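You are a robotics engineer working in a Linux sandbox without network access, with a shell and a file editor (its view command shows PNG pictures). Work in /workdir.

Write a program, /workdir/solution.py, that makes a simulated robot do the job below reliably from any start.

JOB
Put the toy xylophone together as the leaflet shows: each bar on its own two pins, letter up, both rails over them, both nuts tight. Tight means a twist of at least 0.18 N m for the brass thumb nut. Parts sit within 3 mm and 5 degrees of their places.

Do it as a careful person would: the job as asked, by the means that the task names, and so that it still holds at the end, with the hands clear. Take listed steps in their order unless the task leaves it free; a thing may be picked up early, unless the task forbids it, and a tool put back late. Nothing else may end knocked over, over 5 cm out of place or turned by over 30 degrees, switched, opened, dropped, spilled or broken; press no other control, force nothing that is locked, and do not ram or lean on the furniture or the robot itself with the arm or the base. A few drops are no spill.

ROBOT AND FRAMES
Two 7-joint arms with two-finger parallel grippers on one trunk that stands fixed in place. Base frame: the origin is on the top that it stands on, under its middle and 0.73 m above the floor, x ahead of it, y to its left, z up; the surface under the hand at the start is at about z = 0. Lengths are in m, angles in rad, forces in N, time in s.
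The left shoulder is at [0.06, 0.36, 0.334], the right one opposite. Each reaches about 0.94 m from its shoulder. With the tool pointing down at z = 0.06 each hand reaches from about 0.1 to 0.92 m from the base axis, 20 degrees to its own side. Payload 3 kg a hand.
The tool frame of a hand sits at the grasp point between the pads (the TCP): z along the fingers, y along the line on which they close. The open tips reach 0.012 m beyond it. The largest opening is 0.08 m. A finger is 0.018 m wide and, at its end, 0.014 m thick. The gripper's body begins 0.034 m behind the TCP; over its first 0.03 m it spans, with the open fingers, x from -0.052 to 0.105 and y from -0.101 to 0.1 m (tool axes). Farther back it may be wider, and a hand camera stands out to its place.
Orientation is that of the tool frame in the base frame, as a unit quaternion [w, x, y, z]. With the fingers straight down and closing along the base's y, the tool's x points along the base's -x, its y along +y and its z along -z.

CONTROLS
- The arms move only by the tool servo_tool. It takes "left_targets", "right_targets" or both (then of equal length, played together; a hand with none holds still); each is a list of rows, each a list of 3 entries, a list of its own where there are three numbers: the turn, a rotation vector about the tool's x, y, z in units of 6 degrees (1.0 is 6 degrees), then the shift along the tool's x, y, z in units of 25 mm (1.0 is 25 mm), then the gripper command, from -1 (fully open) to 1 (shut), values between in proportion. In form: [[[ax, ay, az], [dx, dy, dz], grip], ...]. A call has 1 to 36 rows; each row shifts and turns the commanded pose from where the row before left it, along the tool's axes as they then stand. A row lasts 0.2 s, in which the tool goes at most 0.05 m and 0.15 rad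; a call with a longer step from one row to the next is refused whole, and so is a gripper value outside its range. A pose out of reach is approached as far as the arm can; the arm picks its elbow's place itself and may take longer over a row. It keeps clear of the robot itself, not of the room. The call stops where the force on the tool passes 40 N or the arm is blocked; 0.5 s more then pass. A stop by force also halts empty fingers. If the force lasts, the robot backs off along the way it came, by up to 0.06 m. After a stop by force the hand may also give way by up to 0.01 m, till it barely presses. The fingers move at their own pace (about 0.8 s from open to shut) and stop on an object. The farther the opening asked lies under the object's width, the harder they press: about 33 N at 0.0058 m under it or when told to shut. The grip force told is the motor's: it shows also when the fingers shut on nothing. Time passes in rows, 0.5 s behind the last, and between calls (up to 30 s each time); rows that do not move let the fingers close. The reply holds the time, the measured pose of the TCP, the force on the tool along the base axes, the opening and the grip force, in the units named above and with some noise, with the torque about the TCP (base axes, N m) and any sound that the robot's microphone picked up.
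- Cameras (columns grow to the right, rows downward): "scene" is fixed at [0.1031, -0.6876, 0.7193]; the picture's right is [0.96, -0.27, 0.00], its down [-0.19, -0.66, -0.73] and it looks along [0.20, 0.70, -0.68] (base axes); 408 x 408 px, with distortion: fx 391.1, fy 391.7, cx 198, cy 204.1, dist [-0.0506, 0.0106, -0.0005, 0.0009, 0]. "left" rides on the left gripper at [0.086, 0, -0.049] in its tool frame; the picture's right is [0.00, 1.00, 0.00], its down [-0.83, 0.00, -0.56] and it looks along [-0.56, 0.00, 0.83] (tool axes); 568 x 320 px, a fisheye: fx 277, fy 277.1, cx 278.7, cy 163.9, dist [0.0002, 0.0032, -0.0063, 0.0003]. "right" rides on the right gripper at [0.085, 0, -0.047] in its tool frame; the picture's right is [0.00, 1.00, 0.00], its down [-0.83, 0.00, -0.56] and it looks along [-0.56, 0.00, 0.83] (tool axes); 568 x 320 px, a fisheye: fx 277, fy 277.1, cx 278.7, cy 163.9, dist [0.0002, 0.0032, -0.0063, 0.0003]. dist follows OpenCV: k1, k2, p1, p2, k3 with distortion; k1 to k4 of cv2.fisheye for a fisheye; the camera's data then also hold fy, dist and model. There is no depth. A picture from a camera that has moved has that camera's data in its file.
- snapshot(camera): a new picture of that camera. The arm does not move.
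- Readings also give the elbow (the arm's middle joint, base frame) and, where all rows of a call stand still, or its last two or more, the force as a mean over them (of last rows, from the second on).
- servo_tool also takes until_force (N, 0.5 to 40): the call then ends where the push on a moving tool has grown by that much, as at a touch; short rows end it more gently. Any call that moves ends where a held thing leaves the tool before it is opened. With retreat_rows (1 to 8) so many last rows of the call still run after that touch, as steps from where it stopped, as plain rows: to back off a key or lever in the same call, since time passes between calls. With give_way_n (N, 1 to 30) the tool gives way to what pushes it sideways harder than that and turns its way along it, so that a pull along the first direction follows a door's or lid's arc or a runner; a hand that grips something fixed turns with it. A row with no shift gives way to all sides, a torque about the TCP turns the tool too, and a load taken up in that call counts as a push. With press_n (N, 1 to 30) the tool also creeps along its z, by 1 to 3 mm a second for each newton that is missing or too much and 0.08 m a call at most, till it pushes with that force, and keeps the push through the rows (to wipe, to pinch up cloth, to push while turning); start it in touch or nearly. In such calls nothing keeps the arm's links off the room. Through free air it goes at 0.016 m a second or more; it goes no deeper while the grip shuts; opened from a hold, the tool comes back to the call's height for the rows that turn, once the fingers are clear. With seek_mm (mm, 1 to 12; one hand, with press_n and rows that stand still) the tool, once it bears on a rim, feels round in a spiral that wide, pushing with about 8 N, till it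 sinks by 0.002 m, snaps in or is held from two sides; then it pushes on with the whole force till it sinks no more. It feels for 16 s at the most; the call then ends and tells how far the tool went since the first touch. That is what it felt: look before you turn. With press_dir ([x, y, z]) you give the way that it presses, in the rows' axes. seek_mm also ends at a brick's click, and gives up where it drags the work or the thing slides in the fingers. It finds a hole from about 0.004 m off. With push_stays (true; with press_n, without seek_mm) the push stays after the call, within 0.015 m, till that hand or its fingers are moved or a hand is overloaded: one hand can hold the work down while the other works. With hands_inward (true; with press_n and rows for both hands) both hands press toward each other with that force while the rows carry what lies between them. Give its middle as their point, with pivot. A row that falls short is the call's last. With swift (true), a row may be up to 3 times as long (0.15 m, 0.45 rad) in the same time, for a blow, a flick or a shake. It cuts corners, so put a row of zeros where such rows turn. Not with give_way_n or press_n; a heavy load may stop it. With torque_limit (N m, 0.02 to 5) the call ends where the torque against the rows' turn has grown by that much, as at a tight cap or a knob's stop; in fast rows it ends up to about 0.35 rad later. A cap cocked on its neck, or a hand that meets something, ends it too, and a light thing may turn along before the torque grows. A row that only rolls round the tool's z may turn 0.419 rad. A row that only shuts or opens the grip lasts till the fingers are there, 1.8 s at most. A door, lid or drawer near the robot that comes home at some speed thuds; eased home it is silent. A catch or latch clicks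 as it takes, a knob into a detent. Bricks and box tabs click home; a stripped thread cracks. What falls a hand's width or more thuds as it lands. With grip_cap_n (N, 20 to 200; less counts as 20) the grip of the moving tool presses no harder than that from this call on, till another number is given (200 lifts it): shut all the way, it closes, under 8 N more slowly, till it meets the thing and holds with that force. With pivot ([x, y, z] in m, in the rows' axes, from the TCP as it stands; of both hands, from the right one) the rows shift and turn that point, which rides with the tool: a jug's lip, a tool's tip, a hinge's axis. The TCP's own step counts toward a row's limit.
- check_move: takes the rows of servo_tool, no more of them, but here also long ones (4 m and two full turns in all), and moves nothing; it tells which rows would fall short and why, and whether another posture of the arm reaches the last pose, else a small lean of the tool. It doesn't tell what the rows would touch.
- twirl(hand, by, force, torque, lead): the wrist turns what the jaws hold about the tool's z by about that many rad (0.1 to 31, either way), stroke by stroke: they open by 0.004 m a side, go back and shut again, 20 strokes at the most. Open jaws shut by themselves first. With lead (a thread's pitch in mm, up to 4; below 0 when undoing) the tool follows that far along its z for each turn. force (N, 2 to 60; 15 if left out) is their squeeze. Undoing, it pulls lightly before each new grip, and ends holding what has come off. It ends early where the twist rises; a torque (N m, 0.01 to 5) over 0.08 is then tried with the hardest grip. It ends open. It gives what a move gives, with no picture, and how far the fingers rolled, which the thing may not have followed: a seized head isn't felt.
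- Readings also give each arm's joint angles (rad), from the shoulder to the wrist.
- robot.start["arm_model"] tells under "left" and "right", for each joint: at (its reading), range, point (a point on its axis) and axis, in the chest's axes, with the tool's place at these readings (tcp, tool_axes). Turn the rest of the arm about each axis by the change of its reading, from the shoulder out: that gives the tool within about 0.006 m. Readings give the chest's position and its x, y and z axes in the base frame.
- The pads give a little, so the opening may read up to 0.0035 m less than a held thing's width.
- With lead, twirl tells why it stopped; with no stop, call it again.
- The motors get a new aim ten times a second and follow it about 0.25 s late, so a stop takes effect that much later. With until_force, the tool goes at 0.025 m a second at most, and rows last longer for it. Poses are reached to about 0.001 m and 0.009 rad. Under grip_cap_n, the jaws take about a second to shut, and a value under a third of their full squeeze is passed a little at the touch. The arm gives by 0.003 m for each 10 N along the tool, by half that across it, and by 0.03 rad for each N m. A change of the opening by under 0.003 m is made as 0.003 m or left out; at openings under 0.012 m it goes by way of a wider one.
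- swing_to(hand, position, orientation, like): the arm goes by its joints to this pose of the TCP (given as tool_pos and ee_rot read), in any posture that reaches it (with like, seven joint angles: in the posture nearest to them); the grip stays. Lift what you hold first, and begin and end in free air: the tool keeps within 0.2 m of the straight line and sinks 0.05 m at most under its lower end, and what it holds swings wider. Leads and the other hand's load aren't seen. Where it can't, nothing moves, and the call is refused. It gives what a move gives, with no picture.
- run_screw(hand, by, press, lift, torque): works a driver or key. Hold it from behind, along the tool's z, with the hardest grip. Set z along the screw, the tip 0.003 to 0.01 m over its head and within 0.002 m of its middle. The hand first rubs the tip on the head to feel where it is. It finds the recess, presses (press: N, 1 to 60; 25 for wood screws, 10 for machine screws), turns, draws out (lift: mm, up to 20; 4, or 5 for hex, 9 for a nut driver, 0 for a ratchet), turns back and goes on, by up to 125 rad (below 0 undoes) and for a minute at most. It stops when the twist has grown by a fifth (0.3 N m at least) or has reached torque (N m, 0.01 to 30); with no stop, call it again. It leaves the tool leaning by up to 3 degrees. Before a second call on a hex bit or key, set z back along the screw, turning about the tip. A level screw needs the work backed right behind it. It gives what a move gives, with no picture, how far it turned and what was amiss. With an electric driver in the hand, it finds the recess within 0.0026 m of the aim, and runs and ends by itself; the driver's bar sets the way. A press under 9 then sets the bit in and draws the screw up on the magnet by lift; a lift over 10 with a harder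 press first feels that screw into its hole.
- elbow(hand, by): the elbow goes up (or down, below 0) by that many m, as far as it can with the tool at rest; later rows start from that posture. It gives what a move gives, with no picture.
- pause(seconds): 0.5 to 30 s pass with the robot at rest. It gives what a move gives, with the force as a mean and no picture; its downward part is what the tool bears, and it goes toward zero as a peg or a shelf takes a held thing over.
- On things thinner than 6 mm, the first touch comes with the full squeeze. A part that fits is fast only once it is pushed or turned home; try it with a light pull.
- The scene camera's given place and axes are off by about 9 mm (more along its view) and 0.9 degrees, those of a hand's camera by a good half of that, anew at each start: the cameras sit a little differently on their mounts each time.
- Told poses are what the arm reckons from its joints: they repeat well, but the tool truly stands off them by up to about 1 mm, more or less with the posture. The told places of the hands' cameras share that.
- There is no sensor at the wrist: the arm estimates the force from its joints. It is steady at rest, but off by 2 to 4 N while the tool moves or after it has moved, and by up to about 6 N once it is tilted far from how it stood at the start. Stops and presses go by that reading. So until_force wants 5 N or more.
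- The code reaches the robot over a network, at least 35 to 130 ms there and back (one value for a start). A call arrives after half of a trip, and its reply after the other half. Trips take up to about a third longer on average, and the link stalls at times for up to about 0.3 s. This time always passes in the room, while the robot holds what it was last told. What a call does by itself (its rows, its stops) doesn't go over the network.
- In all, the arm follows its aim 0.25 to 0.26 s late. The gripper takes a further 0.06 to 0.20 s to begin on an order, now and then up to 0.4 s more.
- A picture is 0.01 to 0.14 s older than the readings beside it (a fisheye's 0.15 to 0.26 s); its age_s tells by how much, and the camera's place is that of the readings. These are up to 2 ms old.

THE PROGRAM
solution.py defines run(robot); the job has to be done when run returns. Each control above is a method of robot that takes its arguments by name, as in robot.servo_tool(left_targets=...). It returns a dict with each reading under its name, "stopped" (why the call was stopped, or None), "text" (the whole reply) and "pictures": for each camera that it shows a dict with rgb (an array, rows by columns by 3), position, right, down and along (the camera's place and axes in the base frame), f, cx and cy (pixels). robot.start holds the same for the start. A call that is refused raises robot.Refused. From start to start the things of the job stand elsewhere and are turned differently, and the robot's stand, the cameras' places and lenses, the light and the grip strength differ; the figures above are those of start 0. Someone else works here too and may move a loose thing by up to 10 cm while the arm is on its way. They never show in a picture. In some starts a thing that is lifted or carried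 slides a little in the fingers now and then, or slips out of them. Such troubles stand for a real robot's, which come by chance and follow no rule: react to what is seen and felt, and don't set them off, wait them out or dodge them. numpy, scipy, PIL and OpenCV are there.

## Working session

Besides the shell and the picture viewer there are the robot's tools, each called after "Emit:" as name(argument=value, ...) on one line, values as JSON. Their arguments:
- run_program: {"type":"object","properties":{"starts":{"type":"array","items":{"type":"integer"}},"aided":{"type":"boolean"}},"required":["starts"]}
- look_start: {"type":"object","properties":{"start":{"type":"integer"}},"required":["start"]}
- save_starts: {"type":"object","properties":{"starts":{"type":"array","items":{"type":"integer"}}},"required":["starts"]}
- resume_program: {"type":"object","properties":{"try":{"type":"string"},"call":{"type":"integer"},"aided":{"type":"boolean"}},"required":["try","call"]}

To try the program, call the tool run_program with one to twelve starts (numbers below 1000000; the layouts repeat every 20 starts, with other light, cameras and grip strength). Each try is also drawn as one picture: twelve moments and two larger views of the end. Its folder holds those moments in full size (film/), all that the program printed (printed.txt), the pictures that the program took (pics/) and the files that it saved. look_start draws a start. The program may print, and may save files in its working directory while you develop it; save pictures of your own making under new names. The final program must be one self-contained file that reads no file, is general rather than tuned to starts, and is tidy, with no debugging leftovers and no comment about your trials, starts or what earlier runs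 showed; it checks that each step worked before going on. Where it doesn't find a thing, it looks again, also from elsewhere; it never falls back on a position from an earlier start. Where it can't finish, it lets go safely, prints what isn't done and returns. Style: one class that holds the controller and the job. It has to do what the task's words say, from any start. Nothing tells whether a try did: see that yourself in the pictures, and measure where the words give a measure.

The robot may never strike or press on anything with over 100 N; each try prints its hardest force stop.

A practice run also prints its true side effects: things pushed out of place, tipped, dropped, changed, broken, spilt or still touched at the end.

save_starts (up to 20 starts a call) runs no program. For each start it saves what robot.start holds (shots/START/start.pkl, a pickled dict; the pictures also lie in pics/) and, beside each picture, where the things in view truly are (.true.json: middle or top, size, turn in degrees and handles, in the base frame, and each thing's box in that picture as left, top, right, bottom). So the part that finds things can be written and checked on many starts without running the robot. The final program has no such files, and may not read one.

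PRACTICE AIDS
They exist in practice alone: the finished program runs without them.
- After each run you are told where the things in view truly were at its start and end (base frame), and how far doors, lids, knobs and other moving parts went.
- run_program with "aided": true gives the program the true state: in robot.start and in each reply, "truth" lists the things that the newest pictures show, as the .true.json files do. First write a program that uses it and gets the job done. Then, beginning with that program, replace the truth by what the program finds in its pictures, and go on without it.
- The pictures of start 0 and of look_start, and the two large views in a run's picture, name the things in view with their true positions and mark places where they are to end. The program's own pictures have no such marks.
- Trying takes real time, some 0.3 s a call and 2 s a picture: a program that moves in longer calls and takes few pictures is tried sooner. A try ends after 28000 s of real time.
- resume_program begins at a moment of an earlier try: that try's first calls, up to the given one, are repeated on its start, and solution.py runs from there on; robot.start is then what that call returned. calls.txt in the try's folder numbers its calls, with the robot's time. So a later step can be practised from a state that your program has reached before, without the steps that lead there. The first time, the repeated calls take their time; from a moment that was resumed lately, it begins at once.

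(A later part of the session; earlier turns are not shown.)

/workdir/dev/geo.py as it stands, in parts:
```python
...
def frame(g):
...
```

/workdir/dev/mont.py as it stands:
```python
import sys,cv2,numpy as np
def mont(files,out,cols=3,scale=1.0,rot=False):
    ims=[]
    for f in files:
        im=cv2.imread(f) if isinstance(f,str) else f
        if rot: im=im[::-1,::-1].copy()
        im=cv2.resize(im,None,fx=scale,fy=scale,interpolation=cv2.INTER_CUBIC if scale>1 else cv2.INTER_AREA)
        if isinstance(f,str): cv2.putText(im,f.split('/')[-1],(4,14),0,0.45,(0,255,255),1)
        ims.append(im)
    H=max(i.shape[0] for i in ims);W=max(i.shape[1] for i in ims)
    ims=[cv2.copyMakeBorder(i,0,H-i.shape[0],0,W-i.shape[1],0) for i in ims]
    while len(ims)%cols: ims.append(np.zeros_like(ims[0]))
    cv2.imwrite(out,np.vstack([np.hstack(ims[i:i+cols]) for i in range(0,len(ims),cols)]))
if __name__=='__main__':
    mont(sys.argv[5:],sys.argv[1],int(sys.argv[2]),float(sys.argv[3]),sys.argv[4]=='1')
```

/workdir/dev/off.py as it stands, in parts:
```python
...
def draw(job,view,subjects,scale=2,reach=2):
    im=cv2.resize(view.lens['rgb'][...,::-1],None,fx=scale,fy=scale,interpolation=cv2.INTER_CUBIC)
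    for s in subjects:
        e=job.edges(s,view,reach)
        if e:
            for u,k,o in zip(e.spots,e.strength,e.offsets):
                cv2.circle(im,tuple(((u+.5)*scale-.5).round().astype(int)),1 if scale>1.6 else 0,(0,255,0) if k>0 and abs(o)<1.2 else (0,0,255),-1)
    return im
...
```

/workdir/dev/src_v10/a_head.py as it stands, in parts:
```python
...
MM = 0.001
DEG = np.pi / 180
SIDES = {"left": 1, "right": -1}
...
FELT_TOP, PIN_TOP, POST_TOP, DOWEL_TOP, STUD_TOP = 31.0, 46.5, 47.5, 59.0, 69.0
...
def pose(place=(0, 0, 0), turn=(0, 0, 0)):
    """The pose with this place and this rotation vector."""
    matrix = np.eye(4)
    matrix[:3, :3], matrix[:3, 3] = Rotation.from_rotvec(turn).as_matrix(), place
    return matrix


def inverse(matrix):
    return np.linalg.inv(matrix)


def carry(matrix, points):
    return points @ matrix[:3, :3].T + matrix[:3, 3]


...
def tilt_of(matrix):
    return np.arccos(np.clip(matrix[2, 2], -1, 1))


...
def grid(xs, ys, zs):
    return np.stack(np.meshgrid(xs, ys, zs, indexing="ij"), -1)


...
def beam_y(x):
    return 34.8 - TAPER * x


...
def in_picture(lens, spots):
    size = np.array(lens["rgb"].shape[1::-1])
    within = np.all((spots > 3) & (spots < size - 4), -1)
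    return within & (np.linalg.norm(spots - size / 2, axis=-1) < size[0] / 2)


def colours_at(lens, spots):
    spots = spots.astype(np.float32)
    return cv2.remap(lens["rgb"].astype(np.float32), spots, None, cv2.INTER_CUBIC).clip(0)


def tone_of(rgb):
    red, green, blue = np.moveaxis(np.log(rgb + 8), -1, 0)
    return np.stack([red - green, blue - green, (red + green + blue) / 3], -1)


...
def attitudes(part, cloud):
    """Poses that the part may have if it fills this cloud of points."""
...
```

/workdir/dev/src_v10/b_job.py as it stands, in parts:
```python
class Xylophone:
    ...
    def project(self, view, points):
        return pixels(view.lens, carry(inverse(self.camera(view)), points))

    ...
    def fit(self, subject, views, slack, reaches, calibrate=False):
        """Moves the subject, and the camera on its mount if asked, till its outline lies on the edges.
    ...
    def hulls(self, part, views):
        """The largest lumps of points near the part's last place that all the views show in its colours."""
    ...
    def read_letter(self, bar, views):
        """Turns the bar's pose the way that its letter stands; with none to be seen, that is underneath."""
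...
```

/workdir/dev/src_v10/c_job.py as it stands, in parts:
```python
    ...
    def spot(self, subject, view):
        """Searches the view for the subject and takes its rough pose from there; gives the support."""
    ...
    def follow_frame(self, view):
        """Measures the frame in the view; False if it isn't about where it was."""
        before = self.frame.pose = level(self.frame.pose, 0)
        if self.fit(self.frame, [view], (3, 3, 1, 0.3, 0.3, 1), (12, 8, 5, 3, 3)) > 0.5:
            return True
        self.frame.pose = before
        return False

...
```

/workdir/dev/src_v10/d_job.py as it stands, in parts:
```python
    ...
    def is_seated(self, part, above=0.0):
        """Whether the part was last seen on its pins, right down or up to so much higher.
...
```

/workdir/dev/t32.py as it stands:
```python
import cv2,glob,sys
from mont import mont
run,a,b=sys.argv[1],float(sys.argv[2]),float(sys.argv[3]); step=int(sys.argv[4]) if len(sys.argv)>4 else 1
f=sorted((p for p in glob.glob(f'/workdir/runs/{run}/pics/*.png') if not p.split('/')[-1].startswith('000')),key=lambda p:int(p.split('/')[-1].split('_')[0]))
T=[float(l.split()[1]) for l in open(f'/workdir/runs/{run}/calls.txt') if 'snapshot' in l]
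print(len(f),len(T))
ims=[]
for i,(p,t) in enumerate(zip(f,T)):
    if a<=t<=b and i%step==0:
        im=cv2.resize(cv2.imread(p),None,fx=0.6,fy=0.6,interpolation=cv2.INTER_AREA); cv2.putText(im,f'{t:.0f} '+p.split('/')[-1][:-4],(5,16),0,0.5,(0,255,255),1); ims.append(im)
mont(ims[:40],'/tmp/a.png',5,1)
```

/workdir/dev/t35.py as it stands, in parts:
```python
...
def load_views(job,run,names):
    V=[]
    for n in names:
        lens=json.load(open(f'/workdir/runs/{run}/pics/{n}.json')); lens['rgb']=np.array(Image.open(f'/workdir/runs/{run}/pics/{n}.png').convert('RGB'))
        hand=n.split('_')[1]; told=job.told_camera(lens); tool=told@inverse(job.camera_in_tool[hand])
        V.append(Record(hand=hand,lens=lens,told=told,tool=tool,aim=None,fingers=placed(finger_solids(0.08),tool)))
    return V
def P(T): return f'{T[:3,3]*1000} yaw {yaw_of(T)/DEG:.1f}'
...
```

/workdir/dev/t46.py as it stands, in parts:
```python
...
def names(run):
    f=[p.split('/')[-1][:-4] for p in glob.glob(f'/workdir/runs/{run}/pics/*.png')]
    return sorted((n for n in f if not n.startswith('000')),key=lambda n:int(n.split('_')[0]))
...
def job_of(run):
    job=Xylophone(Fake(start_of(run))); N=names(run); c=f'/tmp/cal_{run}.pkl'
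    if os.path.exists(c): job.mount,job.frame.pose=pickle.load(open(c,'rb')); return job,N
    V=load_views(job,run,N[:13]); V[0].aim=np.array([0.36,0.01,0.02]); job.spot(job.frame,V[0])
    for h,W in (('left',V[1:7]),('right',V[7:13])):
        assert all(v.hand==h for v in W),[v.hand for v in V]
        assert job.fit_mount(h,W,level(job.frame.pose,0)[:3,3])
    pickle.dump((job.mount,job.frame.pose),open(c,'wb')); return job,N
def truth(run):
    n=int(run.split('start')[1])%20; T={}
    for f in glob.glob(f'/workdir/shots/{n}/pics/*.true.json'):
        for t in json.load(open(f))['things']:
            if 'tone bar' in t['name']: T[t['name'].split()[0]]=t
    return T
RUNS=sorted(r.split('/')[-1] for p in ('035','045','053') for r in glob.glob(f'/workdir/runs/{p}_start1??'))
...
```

```bash
cd /workdir/dev; cat > t47.py <<'EOF'
from t46 import *
R=[]
for run in RUNS:
    if run.endswith('112'): continue
    job,N=job_of(run); T=truth(run); V=load_views(job,run,N[:16])
    for v in V[14:16]:
        W=[w for w in V[1:13] if w.hand==v.hand]
        t=np.vstack([tone_of(w.lens['rgb'][::4,::4].astype(float)).reshape(-1,3) for w in W])
        m=t[(t[:,0]<-0.15)&(t[:,2]>3.4)&(t[:,1]>-0.45)&(t[:,1]<0.12)]; mat=np.median(m,0)
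        # felt
        pts=carry(job.frame.pose,np.array([[x,s*beam_y(x),FELT_TOP] for x in (-103,-70,-37,37,70,103) for s in(-1,1)])*MM)
        F=[]
        for w in W:
            sp=job.project(w,pts); ok=in_picture(w.lens,sp); F.append(tone_of(colours_at(w.lens,sp[ok][None])[0]))
        felt=np.median(np.vstack(F),0)
        row=dict(run=run,hand=v.hand,mat=mat,felt=felt)
        for c,tr in T.items():
            if (tr['centre'][1]>0)==(v.hand=='left'):
                p=pose(np.array(tr['centre'])+0.0045*Z,Z*(tr['yaw']+90)*DEG); pts=carry(p,grid(np.r_[np.linspace(-22,-12,4),np.linspace(12,22,4)]*MM,np.linspace(-6,6,3)*MM,0).reshape(-1,3))
                row[c]=np.median(tone_of(colours_at(v.lens,job.project(v,pts)[None])[0]),0)
        R.append(row)
pickle.dump(R,open('/tmp/tones.pkl','wb'))
for h in SIDES:
    for r in R:
        if r['hand']==h: print(r['run'][-3:],h[0],' '.join(f'{k[:3]}{v}' for k,v in r.items() if k not in('run','hand')))
EOF
python3 t47.py
```

```text
100 l mat[-0.31 -0.2   4.45] fel[ 0.03 -0.11  5.24] blu[-0.26  0.43  4.88] red[ 0.89 -0.06  4.65] pin[0.41 0.16 5.24] yel[ 0.12 -0.65  5.16]
101 l mat[-0.31 -0.24  4.3 ] fel[ 0.04 -0.14  5.1 ] blu[-0.14  0.28  4.91] red[ 0.51 -0.04  4.87] pin[0.42 0.15 5.  ] yel[ 0.15 -0.67  4.82]
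102 l mat[-0.29 -0.18  4.33] fel[ 0.05 -0.07  5.08] blu[-0.1   0.3   4.98] red[ 0.55 -0.01  4.92] pin[0.49 0.21 4.91] yel[ 0.17 -0.64  4.95]
103 l mat[-0.28 -0.21  4.2 ] fel[ 0.05 -0.11  5.02] blu[-0.12  0.3   4.87] red[ 0.59 -0.07  4.82] pin[0.48 0.18 4.88] yel[ 0.16 -0.73  4.87]
104 l mat[-0.26 -0.2   4.41] fel[ 0.07 -0.1   5.13] blu[-0.07  0.28  5.22] red[ 0.53 -0.03  5.18] pin[0.47 0.16 5.13] yel[ 0.17 -0.59  5.22]
105 l mat[-0.33 -0.17  4.3 ] fel[ 0.01 -0.07  5.09] blu[-0.16  0.34  5.04] red[ 0.55 -0.02  5.  ] pin[0.43 0.2  5.11] yel[ 0.11 -0.62  5.14]
106 l mat[-0.34 -0.16  4.34] fel[ 0.   -0.07  5.08] blu[-0.14  0.3   5.16] red[ 0.47 -0.    5.11] pin[0.42 0.21 5.04] yel[ 0.11 -0.57  5.1 ]
107 l mat[-0.32 -0.24  4.23] fel[ 0.03 -0.14  4.88] blu[-0.16  0.31  4.74] red[ 0.81 -0.1   4.35] pin[0.42 0.14 5.02] yel[ 0.14 -0.7   4.98]
108 l mat[-0.35 -0.15  4.44] fel[ 0.   -0.05  5.03] blu[-0.13  0.31  5.16] red[0.42 0.02 5.11] pin[0.41 0.23 4.95] yel[ 0.11 -0.56  5.03]
109 l mat[-0.29 -0.21  4.27] fel[ 0.05 -0.11  4.96] blu[-0.1   0.27  4.95] red[ 0.54 -0.05  4.91] pin[0.47 0.17 4.85] yel[ 0.17 -0.62  4.9 ]
110 l mat[-0.35 -0.15  4.31] fel[-0.01 -0.05  5.12] blu[-0.22  0.4   5.07] red[0.61 0.02 5.07] pin[0.44 0.23 5.28] yel[ 0.1  -0.77  5.26]
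111 l mat[-0.26 -0.21  4.35] fel[ 0.09 -0.11  4.96] blu[-0.05  0.26  5.1 ] red[ 0.55 -0.05  5.04] pin[0.49 0.16 5.  ] yel[ 0.19 -0.58  5.09]
113 l mat[-0.28 -0.2   4.27] fel[ 0.06 -0.1   4.97] blu[-0.09  0.27  4.94] red[ 0.54 -0.04  4.91] pin[0.48 0.19 4.85] yel[ 0.17 -0.63  4.9 ]
114 l mat[-0.27 -0.22  4.27] fel[ 0.06 -0.1   5.23] blu[-0.19  0.4   4.97] red[ 0.79 -0.08  4.89] pin[0.51 0.18 5.16] yel[ 0.2  -0.79  5.06]
115 l mat[-0.34 -0.19  4.44] fel[ 0.   -0.08  5.17] blu[-0.15  0.31  5.28] red[ 0.5  -0.04  5.21] pin[0.41 0.19 5.29] yel[ 0.09 -0.61  5.3 ]
116 l mat[-0.36 -0.17  4.39] fel[-0.02 -0.07  5.12] blu[-0.19  0.33  4.95] red[0.51 0.01 4.93] pin[0.42 0.22 4.99] yel[ 0.1  -0.65  4.97]
117 l mat[-0.35 -0.14  4.27] fel[ 0.01 -0.05  5.05] blu[-0.2   0.38  5.16] red[0.55 0.04 5.1 ] pin[0.44 0.24 5.22] yel[ 0.09 -0.73  5.17]
118 l mat[-0.34 -0.15  4.46] fel[ 0.   -0.05  5.17] blu[-0.15  0.32  5.14] red[0.51 0.02 5.08] pin[0.43 0.24 5.06] yel[ 0.12 -0.65  5.09]
119 l mat[-0.29 -0.24  4.24] fel[ 0.05 -0.14  5.  ] blu[-0.11  0.26  4.87] red[ 0.55 -0.09  4.84] pin[0.5  0.15 4.83] yel[ 0.17 -0.72  4.86]
120 l mat[-0.27 -0.22  4.27] fel[ 0.07 -0.12  4.86] blu[-0.09  0.31  4.88] red[ 0.81 -0.08  4.37] pin[0.47 0.16 5.05] yel[ 0.19 -0.73  5.04]
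121 l mat[-0.34 -0.15  4.35] fel[-0.   -0.05  5.22] blu[-0.19  0.37  5.17] red[0.52 0.02 5.14] pin[0.4  0.22 5.28] yel[ 0.12 -0.59  5.05]
122 l mat[-0.24 -0.23  4.31] fel[ 0.1  -0.12  4.85] blu[-0.04  0.24  5.07] red[ 0.54 -0.07  5.01] pin[0.51 0.15 4.93] yel[ 0.2  -0.59  5.03]
123 l mat[-0.29 -0.21  4.46] fel[ 0.05 -0.1   5.18] blu[-0.09  0.25  5.3 ] red[ 0.45 -0.05  5.25] pin[0.46 0.16 5.24] yel[ 0.11 -0.58  5.3 ]
124 l mat[-0.23 -0.24  4.18] fel[ 0.11 -0.14  4.91] blu[-0.04  0.25  4.97] red[ 0.6  -0.08  4.93] pin[0.53 0.14 4.94] yel[ 0.22 -0.66  4.99]
125 l mat[-0.33 -0.18  4.1 ] fel[ 0.02 -0.09  4.92] blu[-0.18  0.35  4.74] red[ 0.57 -0.01  4.72] pin[0.5  0.22 4.77] yel[ 0.14 -0.72  4.79]
126 l mat[-0.29 -0.18  4.2 ] fel[ 0.04 -0.08  4.98] blu[-0.11  0.3   4.98] red[ 0.55 -0.04  4.93] pin[0.49 0.23 4.91] yel[ 0.15 -0.74  4.89]
127 l mat[-0.29 -0.23  4.17] fel[ 0.05 -0.12  4.85] blu[-0.12  0.32  4.82] red[ 0.87 -0.08  4.38] pin[0.48 0.17 5.05] yel[ 0.17 -0.86  4.99]
128 l mat[-0.46 -0.07  4.36] fel[-0.11  0.02  4.92] blu[-0.24  0.36  5.19] red[0.35 0.09 5.12] pin[0.32 0.3  4.94] yel[ 0.01 -0.48  5.06]
129 l mat[-0.3  -0.19  4.28] fel[ 0.04 -0.09  5.04] blu[-0.08  0.27  4.92] red[ 0.54 -0.03  4.85] pin[0.5  0.21 4.74] yel[ 0.16 -0.69  4.77]
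132 l mat[-0.3  -0.17  4.29] fel[ 0.04 -0.07  4.96] blu[-0.2   0.42  4.99] red[ 0.5  -0.01  5.1 ] pin[0.35 0.15 5.37] yel[ 0.16 -0.67  5.21]
100 r mat[-0.29 -0.22  4.43] fel[ 0.05 -0.13  5.25] gre[-0.48 -0.47  4.83] pur[0.18 0.35 4.99] ora[ 0.41 -0.33  5.01] tea[-0.63  0.    4.72]
101 r mat[-0.32 -0.2   4.43] fel[ 0.03 -0.1   5.2 ] gre[-0.37 -0.34  5.04] pur[0.14 0.33 5.1 ] ora[ 0.41 -0.4   5.01] tea[-0.79  0.    4.69]
102 r mat[-0.31 -0.17  4.31] fel[ 0.04 -0.07  5.  ] gre[-0.3  -0.28  4.89] pur[0.14 0.29 4.98] ora[ 0.48 -0.44  4.65] tea[-0.89  0.02  4.09]
103 r mat[-0.26 -0.24  4.23] fel[ 0.07 -0.14  5.  ] gre[-0.27 -0.38  4.9 ] pur[0.2  0.25 4.98] ora[ 0.54 -0.53  4.67] tea[-0.81 -0.05  4.2 ]
104 r mat[-0.24 -0.2   4.39] fel[ 0.1  -0.1   5.02] gre[-0.21 -0.27  5.09] pur[0.17 0.23 5.22] ora[ 0.45 -0.31  5.05] tea[-0.8   0.    4.04]
105 r mat[-0.31 -0.2   4.3 ] fel[ 0.04 -0.09  5.03] gre[-0.3  -0.32  4.88] pur[0.14 0.25 5.  ] ora[ 0.47 -0.41  4.61] tea[-0.98  0.    3.83]
106 r mat[-0.35 -0.18  4.25] fel[-0.01 -0.08  4.98] gre[-0.31 -0.26  5.  ] pur[0.09 0.25 5.1 ] ora[ 0.41 -0.38  4.77] tea[-0.93  0.02  4.08]
107 r mat[-0.29 -0.22  4.24] fel[ 0.05 -0.12  4.86] gre[-0.34 -0.39  4.79] pur[0.15 0.22 4.97] ora[ 0.38 -0.31  4.96] tea[-0.56 -0.02  4.53]
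108 r mat[-0.34 -0.12  4.65] fel[ 0.   -0.02  5.12] gre[-0.26 -0.17  5.39] pur[0.08 0.28 5.42] ora[ 0.46 -0.38  4.69] tea[-0.84  0.08  4.29]
109 r mat[-0.32 -0.19  4.31] fel[ 0.03 -0.09  4.97] gre[-0.24 -0.24  5.02] pur[0.14 0.29 5.02] ora[ 0.53 -0.54  4.44] tea[-0.87  0.01  4.14]
110 r mat[-0.22 -0.23  4.16] fel[ 0.13 -0.13  4.91] gre[-0.26 -0.37  4.66] pur[0.23 0.26 4.81] ora[ 0.5  -0.33  4.65] tea[-0.77 -0.03  3.61]
111 r mat[-0.33 -0.14  4.41] fel[ 0.02 -0.04  5.02] gre[-0.31 -0.24  5.02] pur[0.1  0.29 5.17] ora[ 0.36 -0.24  5.03] tea[-0.92  0.05  4.04]
113 r mat[-0.3  -0.21  4.29] fel[ 0.04 -0.12  4.98] gre[-0.29 -0.32  5.02] pur[0.13 0.22 5.17] ora[ 0.43 -0.37  4.93] tea[-0.85 -0.01  4.13]
114 r mat[-0.31 -0.19  4.29] fel[ 0.02 -0.08  5.28] gre[-0.43 -0.43  4.8 ] pur[0.23 0.43 4.81] ora[ 0.56 -0.77  4.4 ] tea[-1.    0.01  4.13]
115 r mat[-0.36 -0.18  4.28] fel[-0.01 -0.08  4.99] gre[-0.31 -0.29  5.06] pur[0.08 0.22 5.18] ora[ 0.39 -0.36  4.84] tea[-0.92  0.01  4.07]
116 r mat[-0.31 -0.22  4.31] fel[ 0.03 -0.12  5.01] gre[-0.31 -0.32  4.85] pur[0.17 0.33 4.87] ora[ 0.54 -0.61  4.37] tea[-0.86 -0.01  4.19]
117 r mat[-0.31 -0.18  4.29] fel[ 0.04 -0.09  5.09] gre[-0.3  -0.25  5.  ] pur[0.12 0.28 5.09] ora[ 0.46 -0.36  4.71] tea[-0.9   0.01  3.94]
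118 r mat[-0.32 -0.17  4.3 ] fel[ 0.02 -0.07  5.02] gre[-0.26 -0.23  5.05] pur[0.1  0.27 5.08] ora[ 0.5  -0.5   4.51] tea[-0.89  0.03  4.11]
119 r mat[-0.31 -0.22  4.22] fel[ 0.03 -0.12  4.93] gre[-0.29 -0.33  4.85] pur[0.16 0.26 4.94] ora[ 0.48 -0.45  4.63] tea[-0.9  -0.02  4.05]
120 r mat[-0.26 -0.25  4.29] fel[ 0.08 -0.15  4.79] gre[-0.31 -0.42  4.86] pur[0.17 0.19 5.08] ora[ 0.38 -0.3   5.09] tea[-0.45 -0.05  4.74]
121 r mat[-0.33 -0.17  4.26] fel[ 0.02 -0.07  5.1 ] gre[-0.44 -0.38  4.88] pur[0.17 0.38 5.03] ora[ 0.42 -0.4   4.96] tea[-0.81  0.04  4.59]
122 r mat[-0.32 -0.19  4.3 ] fel[ 0.03 -0.08  4.75] gre[-0.25 -0.28  4.97] pur[0.12 0.22 5.08] ora[ 0.45 -0.36  4.7 ] tea[-0.93  0.02  3.96]
123 r mat[-0.31 -0.19  4.46] fel[ 0.03 -0.08  5.08] gre[-0.24 -0.25  5.16] pur[0.12 0.23 5.22] ora[ 0.44 -0.4   4.81] tea[-0.82  0.01  4.16]
124 r mat[-0.28 -0.23  4.28] fel[ 0.06 -0.14  4.99] gre[-0.27 -0.34  4.95] pur[0.15 0.2  5.09] ora[ 0.43 -0.34  4.88] tea[-0.79 -0.04  3.78]
125 r mat[-0.31 -0.2   4.27] fel[ 0.03 -0.12  5.08] gre[-0.36 -0.33  4.83] pur[0.12 0.31 4.94] ora[ 0.48 -0.46  4.62] tea[-0.89 -0.01  4.11]
126 r mat[-0.36 -0.16  4.21] fel[-0.02 -0.06  5.04] gre[-0.36 -0.31  4.84] pur[0.09 0.28 4.97] ora[ 0.4  -0.37  4.69] tea[-0.9   0.04  4.12]
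127 r mat[-0.28 -0.23  4.38] fel[ 0.05 -0.12  5.06] gre[-0.32 -0.41  4.94] pur[0.17 0.2  5.11] ora[ 0.39 -0.34  5.07] tea[-0.56 -0.02  4.66]
128 r mat[-0.44 -0.05  4.39] fel[-0.09  0.04  4.71] gre[-0.36 -0.1   5.11] pur[-0.    0.36  5.14] ora[ 0.39 -0.36  4.47] tea[-0.94  0.15  4.2 ]
129 r mat[-0.27 -0.19  4.33] fel[ 0.07 -0.09  5.06] gre[-0.21 -0.27  5.  ] pur[0.19 0.28 5.01] ora[ 0.57 -0.55  4.45] tea[-0.82  0.01  4.13]
132 r mat[-0.27 -0.22  4.32] fel[ 0.08 -0.12  4.97] gre[-0.21 -0.28  5.08] pur[0.22 0.32 4.93] ora[ 0.61 -0.72  4.3 ] tea[-0.7  -0.01  4.33]
```

```bash
cd /workdir/dev; cat > t48.py <<'EOF'
from t46 import *
MAT=np.array([-0.31,-0.19])
def cast(rgb):
    t=tone_of(rgb[::4,::4].astype(float)).reshape(-1,3); t=t[t[:,2]>3.4,:2]; mid=MAT
    for r in (0.25,0.15,0.1,0.1):
        near=np.linalg.norm(t-mid,axis=1)<r; 
        if r==0.25: near&=t[:,0]<-0.1
        mid=np.median(t[near],0)
    return mid-MAT,near.mean()
def bal(v,c):
    g=np.exp([-c[0],0,-c[1]]); g/=g.prod()**(1/3); v.lens['rgb']=np.minimum((v.lens['rgb']+8.)*g,263*g.min())-8
if __name__=='__main__':
  for run in ('053_start124','053_start128','053_start120'):
    N=names(run); job,_=job_of(run)
    for h in SIDES:
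        n=[x for x in N if h in x]; n=n[:8]+n[8::14]
        print(run,h,' '.join('%s(%.2f)'%cast(v.lens['rgb']) for v in load_views(job,run,n)))
  run='053_start124'; ims=[]
  for b in (0,1):
    job,N=job_of(run); V=load_views(job,run,['123_left','131_left','135_left','138_left']); c=cast(load_views(job,run,N[:1])[0].lens['rgb'])[0]
    if b: [bal(v,c) for v in V]
    red=job.bars[0]; print(job.follow_frame(V[0]),P(job.frame.pose)); red.pose=job.frame.pose@red.seat
    print('follow',job.fit(red,V[:1],(5,5,3,2,2,3),(16,12,8,5,3,3)),P(red.pose),job.is_seated(red),(inverse(job.frame.pose@red.seat)@red.pose)[:3,3]*1000)
    ims.append(draw(job,V[0],[red],1.5)); red.pose=job.frame.pose@red.seat
    for cl in job.hulls(red,V[1:]):
        print('cloud',len(cl),cl.mean(0)*1000)
        for g in attitudes(red,cl)[::6]:
            red.pose=g; print('   ',round(job.fit(red,V[1:],(6,6,6,20,20,3),(12,9,7,5,4,3,2)),2),P(red.pose),tilt_of(red.pose)/DEG)
    red.pose=job.frame.pose@red.seat; print('seat',round(job.fit(red,V[1:],(6,6,6,20,20,3),(12,9,7,5,4,3,2)),2)); job.read_letter(red,V[1:]); print(tilt_of(red.pose)/DEG)
    ims.append(draw(job,V[1],[red],1.5))
  mont([i.clip(0,255).astype(np.uint8) for i in ims],'/tmp/a.png',2,1)
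EOF
python3 t48.py
```

```text
053_start124 left [ 0.07 -0.05](0.32) [ 0.08 -0.05](0.35) [ 0.08 -0.05](0.49) [ 0.08 -0.04](0.43) [ 0.08 -0.05](0.52) [ 0.08 -0.05](0.54) [ 0.08 -0.05](0.40) [ 0.08 -0.05](0.23) [ 0.07 -0.05](0.23) [ 0.07 -0.05](0.45) [ 0.08 -0.05](0.15) [ 0.08 -0.05](0.37) [ 0.07 -0.05](0.44) [ 0.08 -0.05](0.21) [ 0.08 -0.04](0.34) [ 0.09 -0.04](0.31) [ 0.08 -0.04](0.12) [ 0.08 -0.04](0.28)
053_start124 right [ 0.03 -0.04](0.33) [ 0.03 -0.04](0.47) [ 0.03 -0.04](0.49) [ 0.03 -0.04](0.52) [ 0.03 -0.04](0.57) [ 0.03 -0.04](0.40) [ 0.03 -0.04](0.24) [ 0.02 -0.04](0.46) [ 0.02 -0.04](0.28) [ 0.04 -0.04](0.33) [ 0.03 -0.04](0.32) [ 0.02 -0.05](0.21)
053_start128 left [-0.15  0.11](0.37) [-0.15  0.11](0.42) [-0.15  0.11](0.54) [-0.16  0.11](0.60) [-0.15  0.12](0.54) [-0.15  0.11](0.62) [-0.15  0.11](0.50) [-0.15  0.12](0.29) [-0.15  0.11](0.25) [-0.15  0.12](0.43) [-0.15  0.11](0.30) [-0.15  0.11](0.34) [-0.14  0.12](0.35) [-0.14  0.12](0.35) [-0.16  0.11](0.42) [-0.15  0.12](0.35) [-0.15  0.11](0.33) [-0.15  0.11](0.33) [-0.16  0.11](0.32) [-0.15  0.11](0.33) [-0.15  0.12](0.13) [-0.15  0.11](0.20) [-0.16  0.12](0.34) [-0.14  0.12](0.38)
053_start128 right [-0.14  0.14](0.45) [-0.14  0.14](0.56) [-0.13  0.14](0.50) [-0.14  0.14](0.62) [-0.14  0.14](0.57) [-0.13  0.14](0.44) [-0.13  0.14](0.24) [-0.13  0.14](0.14) [-0.13  0.14](0.10) [-0.11  0.15](0.09) [-0.13  0.14](0.16) [-0.14  0.14](0.27) [-0.14  0.14](0.36) [-0.14  0.14](0.42) [-0.14  0.14](0.27) [-0.14  0.14](0.51)
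053_start120 left [ 0.04 -0.03](0.38) [ 0.04 -0.03](0.50) [ 0.04 -0.03](0.49) [ 0.04 -0.03](0.58) [ 0.05 -0.03](0.59) [ 0.04 -0.03](0.52) [ 0.04 -0.03](0.53) [ 0.04 -0.03](0.29) [ 0.04 -0.03](0.28) [ 0.04 -0.03](0.48) [ 0.04 -0.03](0.39) [ 0.03 -0.03](0.22)
053_start120 right [ 0.05 -0.06](0.52) [ 0.05 -0.06](0.53) [ 0.05 -0.06](0.53) [ 0.05 -0.06](0.58) [ 0.05 -0.06](0.55) [ 0.05 -0.06](0.52) [ 0.05 -0.06](0.19) [ 0.05 -0.06](0.16) [ 0.05 -0.06](0.11) [ 0.06 -0.05](0.08) [ 0.07 -0.04](0.02) [ 0.05 -0.06](0.14)
True [352.79  26.39   0.06] yaw -89.4
follow 0.9135034408414137 [351.49 145.61  34.71] yaw 0.2 True [-0.03 -0.4  -0.44]
cloud 15497 [353.17 146.8   30.62]
    0.92 [351.53 145.84  35.13] yaw 0.2 1.3123786574420533
    0.92 [351.49 145.83  35.15] yaw 0.2 1.1808470061374616
    0.59 [352.67 145.84  35.03] yaw 0.2 1.7242437091557072
seat 0.92
1.2324172342859367
True [352.79  26.39   0.05] yaw -89.4
follow 0.9133323841796648 [351.44 145.61  34.68] yaw 0.2 True [-0.08 -0.39 -0.46]
cloud 15676 [353.06 146.8   30.58]
    0.91 [351.52 145.84  35.12] yaw 0.2 1.2957558670544087
    0.92 [351.49 145.83  35.14] yaw 0.2 1.220121441796651
    0.61 [352.49 145.84  35.06] yaw 0.2 1.6521478025464988
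seat 0.92
1.261380454158821
```

View /tmp/a.png

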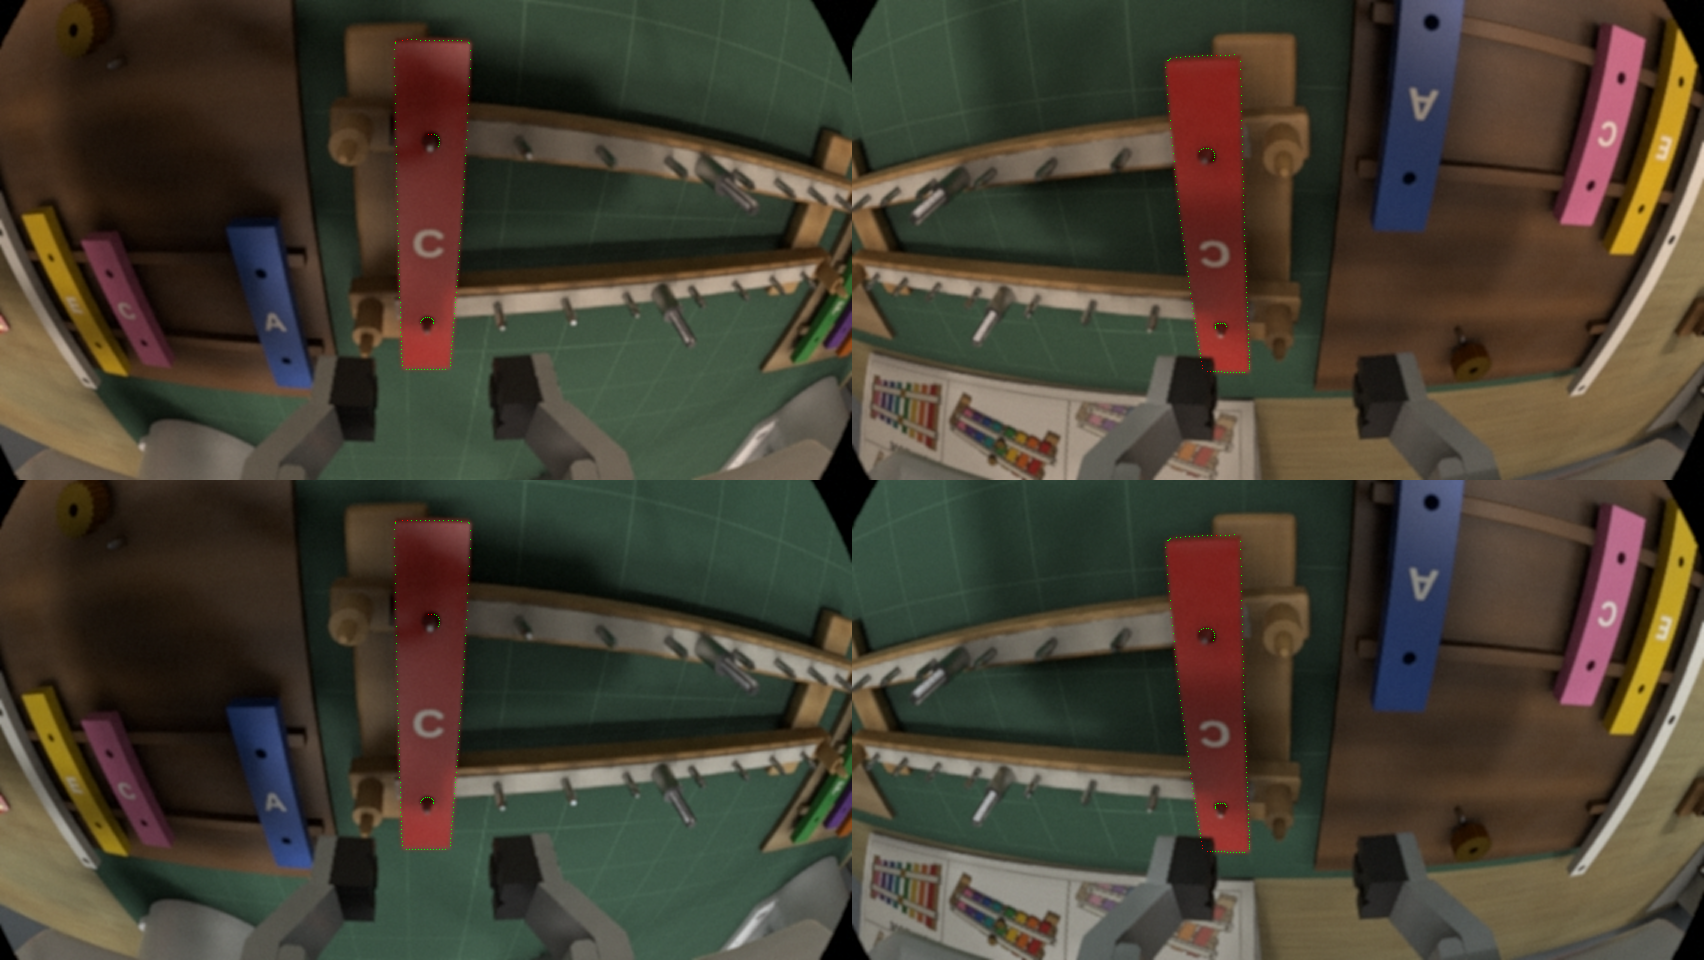

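```bash
cd /workdir/dev; cat > t49.py <<'EOF'
from t48 import *
def surv(run,b):
    job,N=job_of(run); V=load_views(job,run,N[14:16]); T=truth(run); out=[]; lo,hi=1,0
    for v,side in zip(V,(1,-1)):
        if b: bal(v,cast(load_views(job,run,[[x for x in N if v.hand in x][0]])[0].lens['rgb'])[0])
        v.aim=np.array([0.35,side*0.3,0.02]); names_=set()
        for p in job.bars+job.rails:
            if p.pose is None and p.name not in names_:
                s=job.spot(p,v); c=p.name.split()[0]
                good=c=='keeper' or p.pose is not None and c in T and np.linalg.norm(p.pose[:2,3]-T[c]['centre'][:2])<0.012
                here=c=='keeper' or (c in('blue','red','pink','yellow'))==(side>0)
                if (s>0.75)!=here or (here and not good and c in T): out.append(f'{c}@{side} {s:.2f} {None if p.pose is None else P(p.pose)}')
                if here: lo=min(lo,s)
                else: hi=max(hi,s)
                if s>0.75: names_.add(p.name)
                else: p.pose=None
    return f'lo {lo:.2f} hi {hi:.2f} {out}'
if __name__=='__main__':
    for run in sys.argv[1:]:
        for b in (0,1): print(run,b,surv(run,b),flush=True)
EOF
export OMP_NUM_THREADS=1 OPENBLAS_NUM_THREADS=1; time (python3 t49.py 053_start124 & python3 t49.py 053_start128; wait);  python3 t32.py 053_start124 260 760 2
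```

```text
053_start124 0 lo 0.81 hi 0.75 ['orange@1 0.75 [345.6  172.69  43.1 ] yaw 0.7']
053_start128 0 lo 0.37 hi 0.91 ['purple@1 0.91 [292.94 325.62   3.97] yaw 0.1', 'pink@1 0.65 [292.48 324.46  18.48] yaw 0.1', 'keeper@1 0.40 [213.24 285.49  22.06] yaw 90.2', 'keeper@1 0.40 [213.24 285.49  22.06] yaw 90.2', 'keeper@-1 0.37 [ 211.36 -273.69   16.3 ] yaw 88.4', 'keeper@-1 0.37 [ 211.36 -273.69   16.3 ] yaw 88.4']
053_start124 1 lo 0.81 hi 0.13 []
053_start128 1 lo 0.90 hi 0.25 []
199 199
real	0m17.731s
user	0m31.501s
sys	0m0.917s
```

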